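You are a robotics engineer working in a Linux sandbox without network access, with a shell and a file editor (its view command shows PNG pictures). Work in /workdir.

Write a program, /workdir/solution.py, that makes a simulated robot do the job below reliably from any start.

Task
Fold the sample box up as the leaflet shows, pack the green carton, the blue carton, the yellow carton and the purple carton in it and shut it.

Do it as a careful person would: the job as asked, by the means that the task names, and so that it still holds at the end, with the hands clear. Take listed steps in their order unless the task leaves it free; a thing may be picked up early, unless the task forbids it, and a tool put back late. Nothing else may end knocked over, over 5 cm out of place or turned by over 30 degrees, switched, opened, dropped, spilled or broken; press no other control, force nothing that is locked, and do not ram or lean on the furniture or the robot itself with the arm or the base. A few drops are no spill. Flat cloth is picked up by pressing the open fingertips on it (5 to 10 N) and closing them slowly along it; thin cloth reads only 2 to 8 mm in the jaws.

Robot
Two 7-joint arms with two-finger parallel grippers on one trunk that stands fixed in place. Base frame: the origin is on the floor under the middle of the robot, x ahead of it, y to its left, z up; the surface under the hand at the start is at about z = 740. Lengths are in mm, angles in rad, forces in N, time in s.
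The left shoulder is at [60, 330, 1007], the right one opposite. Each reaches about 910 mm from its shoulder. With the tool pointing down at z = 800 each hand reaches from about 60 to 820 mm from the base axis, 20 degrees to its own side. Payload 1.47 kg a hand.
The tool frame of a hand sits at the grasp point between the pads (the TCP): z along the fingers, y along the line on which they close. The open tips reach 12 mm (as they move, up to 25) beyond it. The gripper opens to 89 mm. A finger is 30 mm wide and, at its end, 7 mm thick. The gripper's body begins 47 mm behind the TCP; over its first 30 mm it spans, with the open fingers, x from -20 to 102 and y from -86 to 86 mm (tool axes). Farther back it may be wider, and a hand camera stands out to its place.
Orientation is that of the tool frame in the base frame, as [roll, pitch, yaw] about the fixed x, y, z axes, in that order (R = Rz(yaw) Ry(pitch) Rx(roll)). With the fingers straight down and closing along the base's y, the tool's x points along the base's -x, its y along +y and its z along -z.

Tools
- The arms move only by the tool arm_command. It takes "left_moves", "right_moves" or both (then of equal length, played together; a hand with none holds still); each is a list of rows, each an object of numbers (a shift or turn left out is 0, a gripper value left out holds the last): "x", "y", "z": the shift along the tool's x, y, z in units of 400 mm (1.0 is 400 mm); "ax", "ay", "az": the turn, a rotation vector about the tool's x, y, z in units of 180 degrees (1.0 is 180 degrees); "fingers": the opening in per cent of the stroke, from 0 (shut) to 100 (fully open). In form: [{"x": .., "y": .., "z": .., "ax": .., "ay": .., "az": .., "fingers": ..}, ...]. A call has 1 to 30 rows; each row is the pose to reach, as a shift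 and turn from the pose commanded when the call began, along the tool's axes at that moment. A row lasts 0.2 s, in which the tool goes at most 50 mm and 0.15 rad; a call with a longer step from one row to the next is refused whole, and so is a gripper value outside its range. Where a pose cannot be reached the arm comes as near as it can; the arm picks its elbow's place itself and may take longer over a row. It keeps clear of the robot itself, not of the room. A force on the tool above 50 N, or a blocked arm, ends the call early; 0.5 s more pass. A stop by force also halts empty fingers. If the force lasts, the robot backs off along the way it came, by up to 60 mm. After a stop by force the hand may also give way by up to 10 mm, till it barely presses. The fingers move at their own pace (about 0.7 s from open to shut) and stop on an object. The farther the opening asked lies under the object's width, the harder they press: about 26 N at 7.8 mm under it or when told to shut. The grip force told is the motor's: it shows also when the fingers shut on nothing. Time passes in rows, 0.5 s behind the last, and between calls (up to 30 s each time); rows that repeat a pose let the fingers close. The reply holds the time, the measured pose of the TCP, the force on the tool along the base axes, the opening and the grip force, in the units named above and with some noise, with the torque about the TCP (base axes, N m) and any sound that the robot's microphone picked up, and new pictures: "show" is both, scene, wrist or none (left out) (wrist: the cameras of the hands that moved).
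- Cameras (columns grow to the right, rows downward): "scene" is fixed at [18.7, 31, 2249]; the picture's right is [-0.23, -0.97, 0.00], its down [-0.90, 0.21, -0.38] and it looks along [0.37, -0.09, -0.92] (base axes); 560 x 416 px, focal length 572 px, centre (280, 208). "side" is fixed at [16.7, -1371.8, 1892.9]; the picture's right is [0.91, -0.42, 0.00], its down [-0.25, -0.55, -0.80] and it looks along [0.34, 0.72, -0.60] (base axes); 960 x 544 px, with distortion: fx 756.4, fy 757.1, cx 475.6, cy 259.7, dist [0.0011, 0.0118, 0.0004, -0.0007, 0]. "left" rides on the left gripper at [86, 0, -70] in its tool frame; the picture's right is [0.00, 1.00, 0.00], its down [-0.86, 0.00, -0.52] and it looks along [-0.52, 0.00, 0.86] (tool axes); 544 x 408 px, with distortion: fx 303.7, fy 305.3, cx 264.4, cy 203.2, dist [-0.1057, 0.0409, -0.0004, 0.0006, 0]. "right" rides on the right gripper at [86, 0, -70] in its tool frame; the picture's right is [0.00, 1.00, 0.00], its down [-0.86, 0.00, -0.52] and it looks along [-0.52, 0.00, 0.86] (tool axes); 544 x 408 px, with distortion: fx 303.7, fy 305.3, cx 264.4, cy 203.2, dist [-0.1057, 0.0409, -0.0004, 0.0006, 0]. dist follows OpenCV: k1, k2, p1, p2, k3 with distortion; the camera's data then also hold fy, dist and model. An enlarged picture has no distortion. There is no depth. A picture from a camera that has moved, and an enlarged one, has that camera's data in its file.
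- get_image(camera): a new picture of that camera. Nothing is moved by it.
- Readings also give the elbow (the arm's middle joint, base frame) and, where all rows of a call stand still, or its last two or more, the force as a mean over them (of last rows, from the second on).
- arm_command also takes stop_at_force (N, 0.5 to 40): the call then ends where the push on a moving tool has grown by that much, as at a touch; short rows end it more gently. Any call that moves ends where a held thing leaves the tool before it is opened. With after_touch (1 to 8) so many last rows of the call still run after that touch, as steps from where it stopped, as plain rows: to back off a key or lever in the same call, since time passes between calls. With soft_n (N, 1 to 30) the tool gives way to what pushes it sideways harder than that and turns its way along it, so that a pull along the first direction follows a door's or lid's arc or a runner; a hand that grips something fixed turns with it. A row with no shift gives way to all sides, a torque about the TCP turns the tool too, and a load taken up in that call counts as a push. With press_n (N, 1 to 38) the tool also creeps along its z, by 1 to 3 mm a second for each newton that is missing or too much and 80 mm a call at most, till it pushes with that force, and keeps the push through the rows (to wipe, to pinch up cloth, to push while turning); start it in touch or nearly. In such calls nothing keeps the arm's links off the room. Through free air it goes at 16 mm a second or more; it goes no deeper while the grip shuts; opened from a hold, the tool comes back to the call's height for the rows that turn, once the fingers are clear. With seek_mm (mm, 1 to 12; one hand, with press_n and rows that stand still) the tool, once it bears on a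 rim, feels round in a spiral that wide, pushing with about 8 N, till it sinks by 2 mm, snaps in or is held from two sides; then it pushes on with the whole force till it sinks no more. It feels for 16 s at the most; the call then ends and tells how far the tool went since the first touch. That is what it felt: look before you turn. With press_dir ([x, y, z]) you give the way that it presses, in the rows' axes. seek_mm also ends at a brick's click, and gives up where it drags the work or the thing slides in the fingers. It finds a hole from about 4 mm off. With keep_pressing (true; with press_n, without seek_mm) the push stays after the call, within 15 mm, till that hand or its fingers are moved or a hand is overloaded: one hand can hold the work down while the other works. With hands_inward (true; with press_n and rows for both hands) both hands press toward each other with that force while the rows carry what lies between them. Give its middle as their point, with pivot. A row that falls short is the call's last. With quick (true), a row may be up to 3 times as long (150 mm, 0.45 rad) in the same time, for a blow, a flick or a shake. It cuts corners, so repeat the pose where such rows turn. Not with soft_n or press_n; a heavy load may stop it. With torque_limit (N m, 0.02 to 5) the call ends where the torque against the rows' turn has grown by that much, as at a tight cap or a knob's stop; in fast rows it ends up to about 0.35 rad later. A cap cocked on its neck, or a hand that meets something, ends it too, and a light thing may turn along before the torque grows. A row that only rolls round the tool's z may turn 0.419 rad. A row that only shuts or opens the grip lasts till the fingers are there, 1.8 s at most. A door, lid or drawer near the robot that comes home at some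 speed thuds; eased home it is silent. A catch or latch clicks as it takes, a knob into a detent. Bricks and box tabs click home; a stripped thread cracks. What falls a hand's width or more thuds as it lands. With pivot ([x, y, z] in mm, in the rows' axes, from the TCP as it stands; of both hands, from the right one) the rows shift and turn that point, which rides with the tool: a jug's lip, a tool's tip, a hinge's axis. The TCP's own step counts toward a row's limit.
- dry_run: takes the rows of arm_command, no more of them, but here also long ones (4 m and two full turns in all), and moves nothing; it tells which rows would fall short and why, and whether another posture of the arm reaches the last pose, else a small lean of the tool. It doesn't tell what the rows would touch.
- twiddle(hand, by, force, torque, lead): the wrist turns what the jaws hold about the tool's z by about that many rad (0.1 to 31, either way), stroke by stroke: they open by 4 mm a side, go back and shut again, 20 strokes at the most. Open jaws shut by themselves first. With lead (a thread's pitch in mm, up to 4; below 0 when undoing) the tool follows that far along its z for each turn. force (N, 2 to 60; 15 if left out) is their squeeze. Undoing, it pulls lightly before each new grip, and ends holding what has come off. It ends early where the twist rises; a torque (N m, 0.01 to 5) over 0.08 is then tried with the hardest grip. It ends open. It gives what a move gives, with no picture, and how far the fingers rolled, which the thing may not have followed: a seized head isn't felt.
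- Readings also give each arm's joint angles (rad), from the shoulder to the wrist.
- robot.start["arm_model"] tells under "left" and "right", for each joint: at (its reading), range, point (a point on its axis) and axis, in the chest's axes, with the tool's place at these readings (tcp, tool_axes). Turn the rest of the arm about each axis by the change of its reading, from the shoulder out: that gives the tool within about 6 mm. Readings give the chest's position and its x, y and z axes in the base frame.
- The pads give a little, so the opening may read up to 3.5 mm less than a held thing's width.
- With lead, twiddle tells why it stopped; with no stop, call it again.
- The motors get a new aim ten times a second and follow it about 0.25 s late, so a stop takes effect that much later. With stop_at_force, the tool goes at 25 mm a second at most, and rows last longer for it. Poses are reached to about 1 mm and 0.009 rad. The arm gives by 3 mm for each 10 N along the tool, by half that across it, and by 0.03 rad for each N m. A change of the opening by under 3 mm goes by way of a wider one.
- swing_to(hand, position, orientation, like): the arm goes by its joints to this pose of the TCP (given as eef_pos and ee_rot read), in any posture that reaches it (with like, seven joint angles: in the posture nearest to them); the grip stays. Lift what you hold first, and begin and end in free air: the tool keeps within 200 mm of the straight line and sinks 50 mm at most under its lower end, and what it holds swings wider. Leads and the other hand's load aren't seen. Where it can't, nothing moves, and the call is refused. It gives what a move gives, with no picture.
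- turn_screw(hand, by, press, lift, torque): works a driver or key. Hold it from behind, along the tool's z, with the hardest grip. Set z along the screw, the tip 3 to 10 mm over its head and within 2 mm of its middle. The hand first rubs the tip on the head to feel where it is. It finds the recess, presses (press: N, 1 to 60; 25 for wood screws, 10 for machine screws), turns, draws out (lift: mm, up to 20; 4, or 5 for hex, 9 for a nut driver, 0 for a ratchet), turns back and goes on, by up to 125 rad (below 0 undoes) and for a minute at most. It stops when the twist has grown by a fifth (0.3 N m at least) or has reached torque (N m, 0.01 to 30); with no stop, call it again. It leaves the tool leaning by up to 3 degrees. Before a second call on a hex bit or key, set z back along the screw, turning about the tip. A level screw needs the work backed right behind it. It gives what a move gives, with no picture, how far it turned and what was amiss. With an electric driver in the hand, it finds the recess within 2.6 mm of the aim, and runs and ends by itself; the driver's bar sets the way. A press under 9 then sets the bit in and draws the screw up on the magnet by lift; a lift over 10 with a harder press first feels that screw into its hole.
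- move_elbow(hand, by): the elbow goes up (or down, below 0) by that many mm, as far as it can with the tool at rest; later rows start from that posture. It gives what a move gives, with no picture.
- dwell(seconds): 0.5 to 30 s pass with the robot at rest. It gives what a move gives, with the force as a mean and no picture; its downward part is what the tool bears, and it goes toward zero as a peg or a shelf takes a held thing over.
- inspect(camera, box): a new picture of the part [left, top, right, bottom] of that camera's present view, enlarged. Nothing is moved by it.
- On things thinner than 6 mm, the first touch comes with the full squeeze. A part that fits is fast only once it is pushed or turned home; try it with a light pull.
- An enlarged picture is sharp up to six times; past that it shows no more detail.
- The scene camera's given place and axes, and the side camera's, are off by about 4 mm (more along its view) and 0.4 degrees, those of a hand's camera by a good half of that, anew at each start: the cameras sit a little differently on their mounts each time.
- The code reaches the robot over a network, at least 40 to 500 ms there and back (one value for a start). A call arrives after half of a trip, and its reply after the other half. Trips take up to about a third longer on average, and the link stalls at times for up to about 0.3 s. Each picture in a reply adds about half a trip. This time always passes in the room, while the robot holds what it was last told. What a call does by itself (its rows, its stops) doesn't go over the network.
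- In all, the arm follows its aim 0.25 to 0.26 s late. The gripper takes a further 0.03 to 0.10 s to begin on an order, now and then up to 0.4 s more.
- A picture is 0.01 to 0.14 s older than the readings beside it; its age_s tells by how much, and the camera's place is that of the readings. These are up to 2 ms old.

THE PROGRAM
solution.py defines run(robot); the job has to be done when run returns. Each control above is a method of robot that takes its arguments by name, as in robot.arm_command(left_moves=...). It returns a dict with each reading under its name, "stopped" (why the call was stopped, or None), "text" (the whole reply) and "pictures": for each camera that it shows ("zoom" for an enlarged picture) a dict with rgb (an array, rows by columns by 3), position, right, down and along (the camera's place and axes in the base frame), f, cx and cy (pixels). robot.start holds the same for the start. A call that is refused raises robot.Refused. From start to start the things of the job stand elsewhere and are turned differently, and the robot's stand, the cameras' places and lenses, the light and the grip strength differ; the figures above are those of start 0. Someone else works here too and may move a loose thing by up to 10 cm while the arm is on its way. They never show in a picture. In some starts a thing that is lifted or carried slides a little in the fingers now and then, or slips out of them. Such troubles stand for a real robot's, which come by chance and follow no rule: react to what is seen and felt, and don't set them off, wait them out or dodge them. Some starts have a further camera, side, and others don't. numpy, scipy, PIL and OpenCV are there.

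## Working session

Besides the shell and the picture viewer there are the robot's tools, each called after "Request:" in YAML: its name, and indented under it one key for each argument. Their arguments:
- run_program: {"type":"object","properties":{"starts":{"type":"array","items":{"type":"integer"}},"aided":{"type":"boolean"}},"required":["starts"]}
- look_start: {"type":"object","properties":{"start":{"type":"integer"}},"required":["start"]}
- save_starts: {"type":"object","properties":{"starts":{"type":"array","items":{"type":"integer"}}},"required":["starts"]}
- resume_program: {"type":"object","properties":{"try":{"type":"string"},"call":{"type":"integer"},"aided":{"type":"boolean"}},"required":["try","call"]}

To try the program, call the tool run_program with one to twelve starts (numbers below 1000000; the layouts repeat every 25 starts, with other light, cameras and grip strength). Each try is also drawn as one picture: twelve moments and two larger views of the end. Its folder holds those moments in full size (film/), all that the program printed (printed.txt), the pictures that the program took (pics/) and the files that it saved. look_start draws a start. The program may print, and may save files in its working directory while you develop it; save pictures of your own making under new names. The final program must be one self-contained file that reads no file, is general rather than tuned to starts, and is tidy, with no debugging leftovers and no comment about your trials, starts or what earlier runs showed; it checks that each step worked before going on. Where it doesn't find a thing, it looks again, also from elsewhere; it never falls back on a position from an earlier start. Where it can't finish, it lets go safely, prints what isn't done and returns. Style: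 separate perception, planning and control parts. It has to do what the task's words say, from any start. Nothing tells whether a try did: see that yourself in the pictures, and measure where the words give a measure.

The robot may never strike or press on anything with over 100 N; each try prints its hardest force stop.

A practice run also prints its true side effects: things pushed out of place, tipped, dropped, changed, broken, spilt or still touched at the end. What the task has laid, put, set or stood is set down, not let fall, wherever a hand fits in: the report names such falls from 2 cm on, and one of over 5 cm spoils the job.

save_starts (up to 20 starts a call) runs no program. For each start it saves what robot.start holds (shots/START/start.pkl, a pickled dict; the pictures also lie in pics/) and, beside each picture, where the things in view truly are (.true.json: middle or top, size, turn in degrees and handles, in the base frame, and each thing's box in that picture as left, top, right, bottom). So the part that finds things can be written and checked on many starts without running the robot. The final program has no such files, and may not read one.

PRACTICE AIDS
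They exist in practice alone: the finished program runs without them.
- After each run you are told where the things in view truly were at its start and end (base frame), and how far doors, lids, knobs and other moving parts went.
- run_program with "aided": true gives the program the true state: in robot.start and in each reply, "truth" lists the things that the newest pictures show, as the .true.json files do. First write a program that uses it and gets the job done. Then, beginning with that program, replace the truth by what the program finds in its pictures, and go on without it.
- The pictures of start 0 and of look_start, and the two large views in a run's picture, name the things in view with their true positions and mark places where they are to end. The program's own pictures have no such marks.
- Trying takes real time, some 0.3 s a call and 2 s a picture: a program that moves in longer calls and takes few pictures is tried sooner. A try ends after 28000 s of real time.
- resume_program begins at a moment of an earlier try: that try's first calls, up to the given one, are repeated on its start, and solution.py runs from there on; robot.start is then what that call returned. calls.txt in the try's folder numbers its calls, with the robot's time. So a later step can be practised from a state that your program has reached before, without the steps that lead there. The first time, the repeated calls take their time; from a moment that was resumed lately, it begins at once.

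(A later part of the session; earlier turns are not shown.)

Request:
run_program:
  starts: [524]

```text
start 524: the program ran to its end; ended at 855 s after 360 calls; force stops 0; side effects: none; picture: runs/087_start524/film.png
truly, at the start (base frame, mm): sample box middle [558.0, -20.0, 742.0], turned -81.0 degrees; green carton middle [674.0, 197.0, 750.0], turned 159.0 degrees; sample box inside top [560.0, -20.0, 743.0], turned -81.0 degrees; blue carton middle [772.0, 156.0, 750.0], turned -33.0 degrees; yellow carton middle [475.0, -242.0, 750.0], turned 95.0 degrees; purple carton middle [620.0, -279.0, 750.0], turned 35.0 degrees; sample box left front ear middle [464.0, 91.0, 742.0], turned to -0.0 degrees (shut 90.0, open 0.0); sample box left side middle [540.0, 103.0, 742.0], turned to -0.0 degrees (shut 90.0, open 0.0); sample box right front ear middle [501.0, -154.0, 742.0], turned to -0.0 degrees (shut 90.0, open 0.0); sample box left back ear middle [615.0, 114.0, 742.0], turned to 0.0 degrees (shut 90.0, open 0.0); sample box wall top middle [462.0, -35.0, 742.0], turned to 0.0 degrees (shut 90.0, open 0.0); sample box front wall middle [483.0, -31.0, 742.0], turned to -0.0 degrees (shut 90.0, open 0.0); sample box inner wall middle [442.0, -38.0, 742.0], turned to 0.0 degrees (shut 90.0, open 0.0); sample box right side middle [577.0, -143.0, 742.0], turned to -0.0 degrees (shut 90.0, open 0.0); sample box back wall middle [634.0, -8.0, 742.0], turned to -0.0 degrees (shut 90.0, open 0.0); sample box left lid wing middle [690.0, 116.0, 742.0], turned to 0.0 degrees (shut 90.0, open 0.0)
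truly, at the end (base frame, mm): sample box middle [474.0, -25.0, 741.0], turned -94.0 degrees; green carton middle [504.0, 21.0, 753.0], turned 175.0 degrees; sample box inside top [476.0, -25.0, 743.0], turned -94.0 degrees; blue carton middle [460.0, 24.0, 753.0], turned -4.0 degrees; yellow carton middle [498.0, -79.0, 753.0], turned -4.0 degrees; purple carton middle [450.0, -74.0, 753.0], turned -4.0 degrees; sample box right side middle [466.0, -131.0, 759.0], turned to 90.8 degrees (shut 90.0, open 0.0); sample box right lid wing middle [471.0, -125.0, 763.0], turned to 101.2 degrees (shut 90.0, open 0.0); sample box right back ear middle [522.0, -115.0, 758.0], turned to 93.1 degrees (shut 90.0, open 0.0); green plug middle [527.0, -532.0, 746.0], turned 177.0 degrees; black plug middle [564.0, -532.0, 746.0], turned 177.0 degrees; white plug middle [453.0, -544.0, 746.0], turned 177.0 degrees; sample box right front ear middle [412.0, -106.0, 759.0], turned to 89.4 degrees (shut 90.0, open 0.0); red plug middle [490.0, -556.0, 746.0], turned 177.0 degrees; sample box left side middle [482.0, 80.0, 759.0], turned to 91.5 degrees (shut 90.0, open 0.0); sample box left lid wing middle [487.0, 74.0, 763.0], turned to 98.4 degrees (shut 90.0, open 0.0)
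truly, parts that move: sample box left front ear turns from 90 (shut) to 0 (open) degrees: -0 at the start, -72.5 to 172 on the way, 89.4 at the end; sample box left side turns from 90 (shut) to 0 (open) degrees: -0 at the start, -0 to 158.5 on the way, 91.5 at the end; sample box right front ear turns from 90 (shut) to 0 (open) degrees: -0 at the start, -72.3 to 172 on the way, 89.4 at the end; sample box left back ear turns from 90 (shut) to 0 (open) degrees: 0 at the start, -72.5 to 168.8 on the way, 89.3 at the end; sample box wall top turns from 90 (shut) to 0 (open) degrees: 0 at the start, 0 to 98.7 on the way, 87.9 at the end; sample box front wall turns from 90 (shut) to 0 (open) degrees: -0 at the start, -0 to 92 on the way, 89.1 at the end; sample box inner wall turns from 90 (shut) to 0 (open) degrees: 0 at the start, 0 to 111.3 on the way, 90.9 at the end; sample box right side turns from 90 (shut) to 0 (open) degrees: -0 at the start, -0 to 158.4 on the way, 90.8 at the end
The box is folded, packed and shut.
```

```bash
cd /workdir; python3 - <<'E'
import glob,os
from PIL import Image, ImageDraw
ims=[]
for d in sorted(glob.glob('runs/086_*')+glob.glob('runs/087_*')):
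    p=sorted(glob.glob(d+'/pics/*.png'))
    p=[q for q in p if 'left' in q or 'right' in q][-1]
    im=Image.open(p).convert('RGB').crop((140,70,400,280)).resize((364,294)); ImageDraw.Draw(im).text((4,4),d[-3:]+' '+os.path.basename(p),fill=(255,0,0)); ims.append(im)
M=Image.new('RGB',(364*5,294*3))
for i,im in enumerate(ims): M.paste(im,((i%5)*364,(i//5)*294))
M.save('/tmp/end086.png')
E
cat dev/rx.py; cat dev/b.sh
```

```text
# rx.py run call code.py : solution.py = parts + hooks + state of that run at that call + experiment(job)
import sys,pickle,re,glob,os,base64,zlib,numpy as np
run,call,code=sys.argv[1],int(sys.argv[2]),open(sys.argv[3]).read()
os.system("sh /workdir/dev/b.sh '' 3")
rec=pickle.load(open(f'/workdir/runs/{run}/rec.pkl','rb'))
mounts={r[2]:r[3].tolist() for r in rec if r[0]=='view' and r[1]<=call+30}
st=[r[2] for r in rec if r[0]=='state' and r[1]<=call]
start=pickle.load(open('/workdir/shots/%d/start.pkl'%(int(run.split('start')[1])%25),'rb'))
am={k:(start[k] if isinstance(start[k],dict) else np.array(start[k]).tolist()) for k in ('arm_model','chest position','chest axes')}
s=open('/workdir/solution.py').read()+f'''
_AM={am!r}; _MOUNTS={mounts!r}; _STATE={(st[-1] if st else None)!r}
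{code}
def run(robot):
    p=_Proxy(robot); p.start={{**_AM,**robot.start}}; _S['n']={call}
    job=Job(p); _S['job']=job; job.mounts={{h:vec(*m) for h,m in _MOUNTS.items()}}
    if _STATE: _restore(job,_STATE)
    try: experiment(job,job.hands)
    except Exception: log(traceback.format_exc()); print(traceback.format_exc()[-600:])
    finally: pickle.dump(_REC, open('rec.pkl', 'wb'))
'''
open('/workdir/solution.py','w').write(s); compile(s,'s','exec')
# usage: b.sh [final | STOP_AT MAX_TRIES]
cd /workdir; cat dev/p[1-6]_*.py > solution.py
if [ "$1" != final ]; then cat dev/hooks.py >> solution.py; echo "STOP_AT='$1'; MAX_TRIES=${2:-3}" >> solution.py; fi
python3 -m py_compile solution.py
```

View /tmp/end086.png

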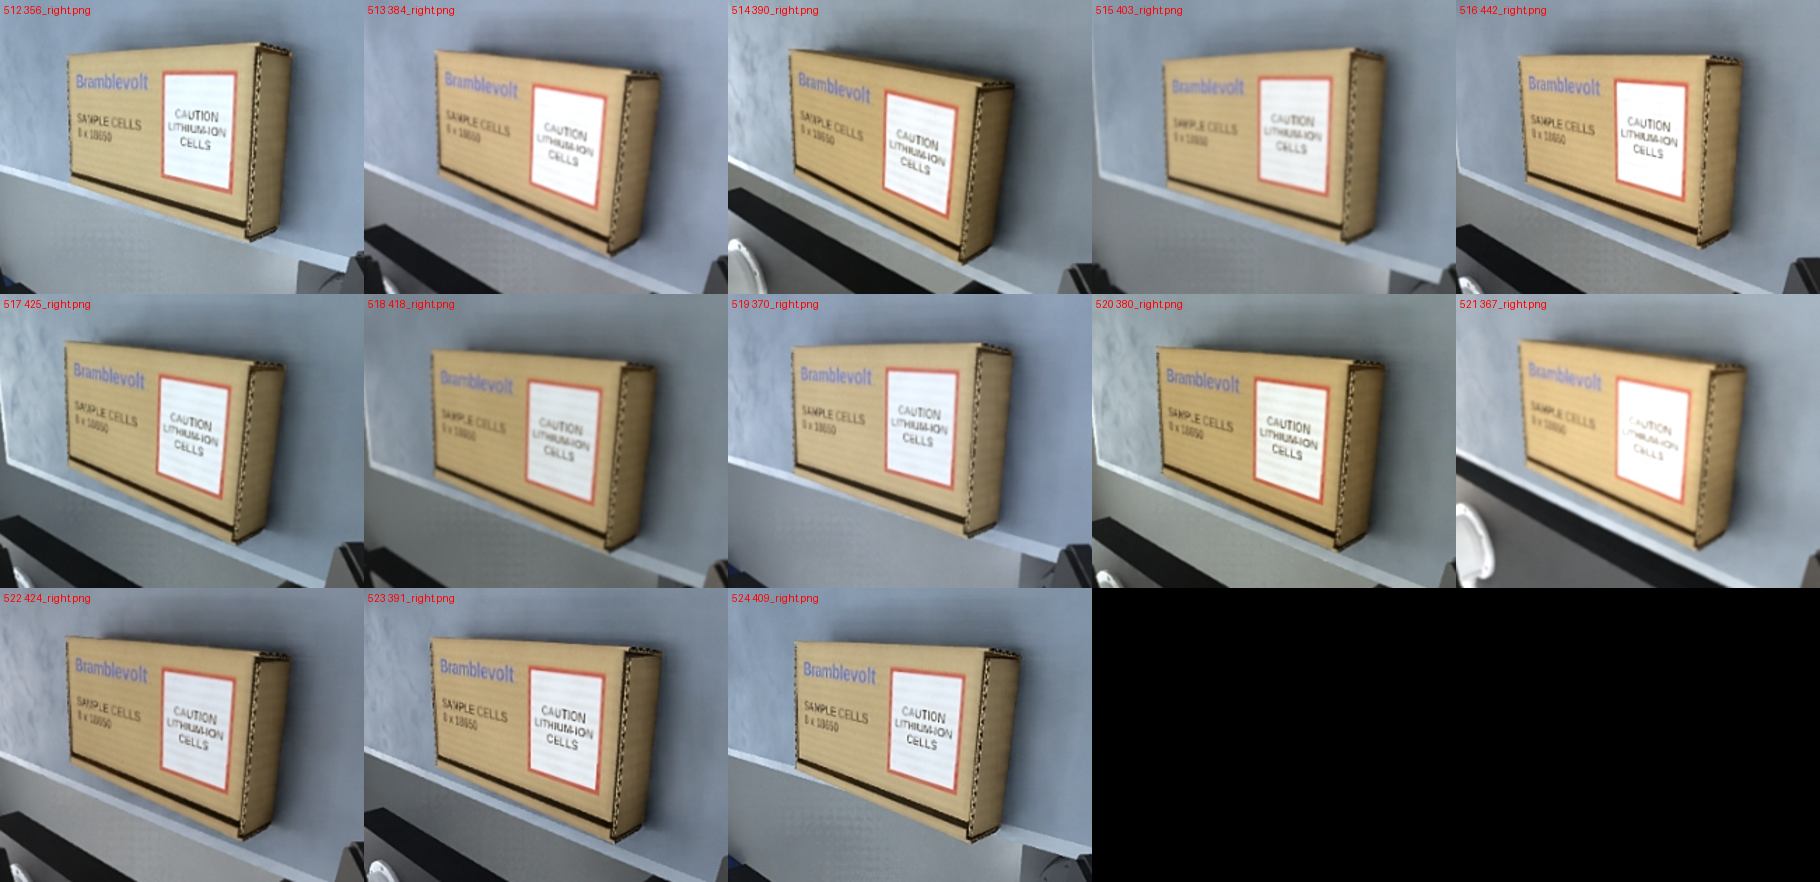

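```bash
cd /workdir; md5sum solution.py runs/08[567]_*/solution.py | awk '{print $1}' | sort | uniq -c; grep -n -E "^(import|from) " solution.py; grep -n "print(" solution.py; grep -c -i -E "truth|pickle|open\(|FORCE_EYES|debug" solution.py
```

```text
     26 f3902ce05ee09241949413a3dbc8690c
1:import contextlib
2:import itertools
3:import math
4:import re
5:from functools import partial
7:import cv2
8:import numpy as np
9:from scipy.optimize import least_squares
10:from scipy.spatial.transform import Rotation
405:    def footprint(self, solids):
422:            stamp = around.footprint(solids_at(Frame(0, 0, yaw))).astype(np.float32)
445:        taken = (inset > 16) & ~self.mat & (self.plan.grown(self.plan.footprint(solids), 14) == 0)
707:    return bench.plan.grown(bench.plan.footprint(swept + room), 8)
749:    free = (bench.bare & (zone == 0) & (plan.grown(plan.footprint(others), 32) == 0)).astype(np.uint8)
1598:                          and (self.bench.plan.footprint([carton_solid(frame)]) & zone).any()]
1863:            print(f"Could not {what}: {trouble}.")
1864:            print("Not done: " + "; ".join(text for text, _ in steps[index:]) + ".")
1868:    print("The box is folded, packed and shut.")
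0
```

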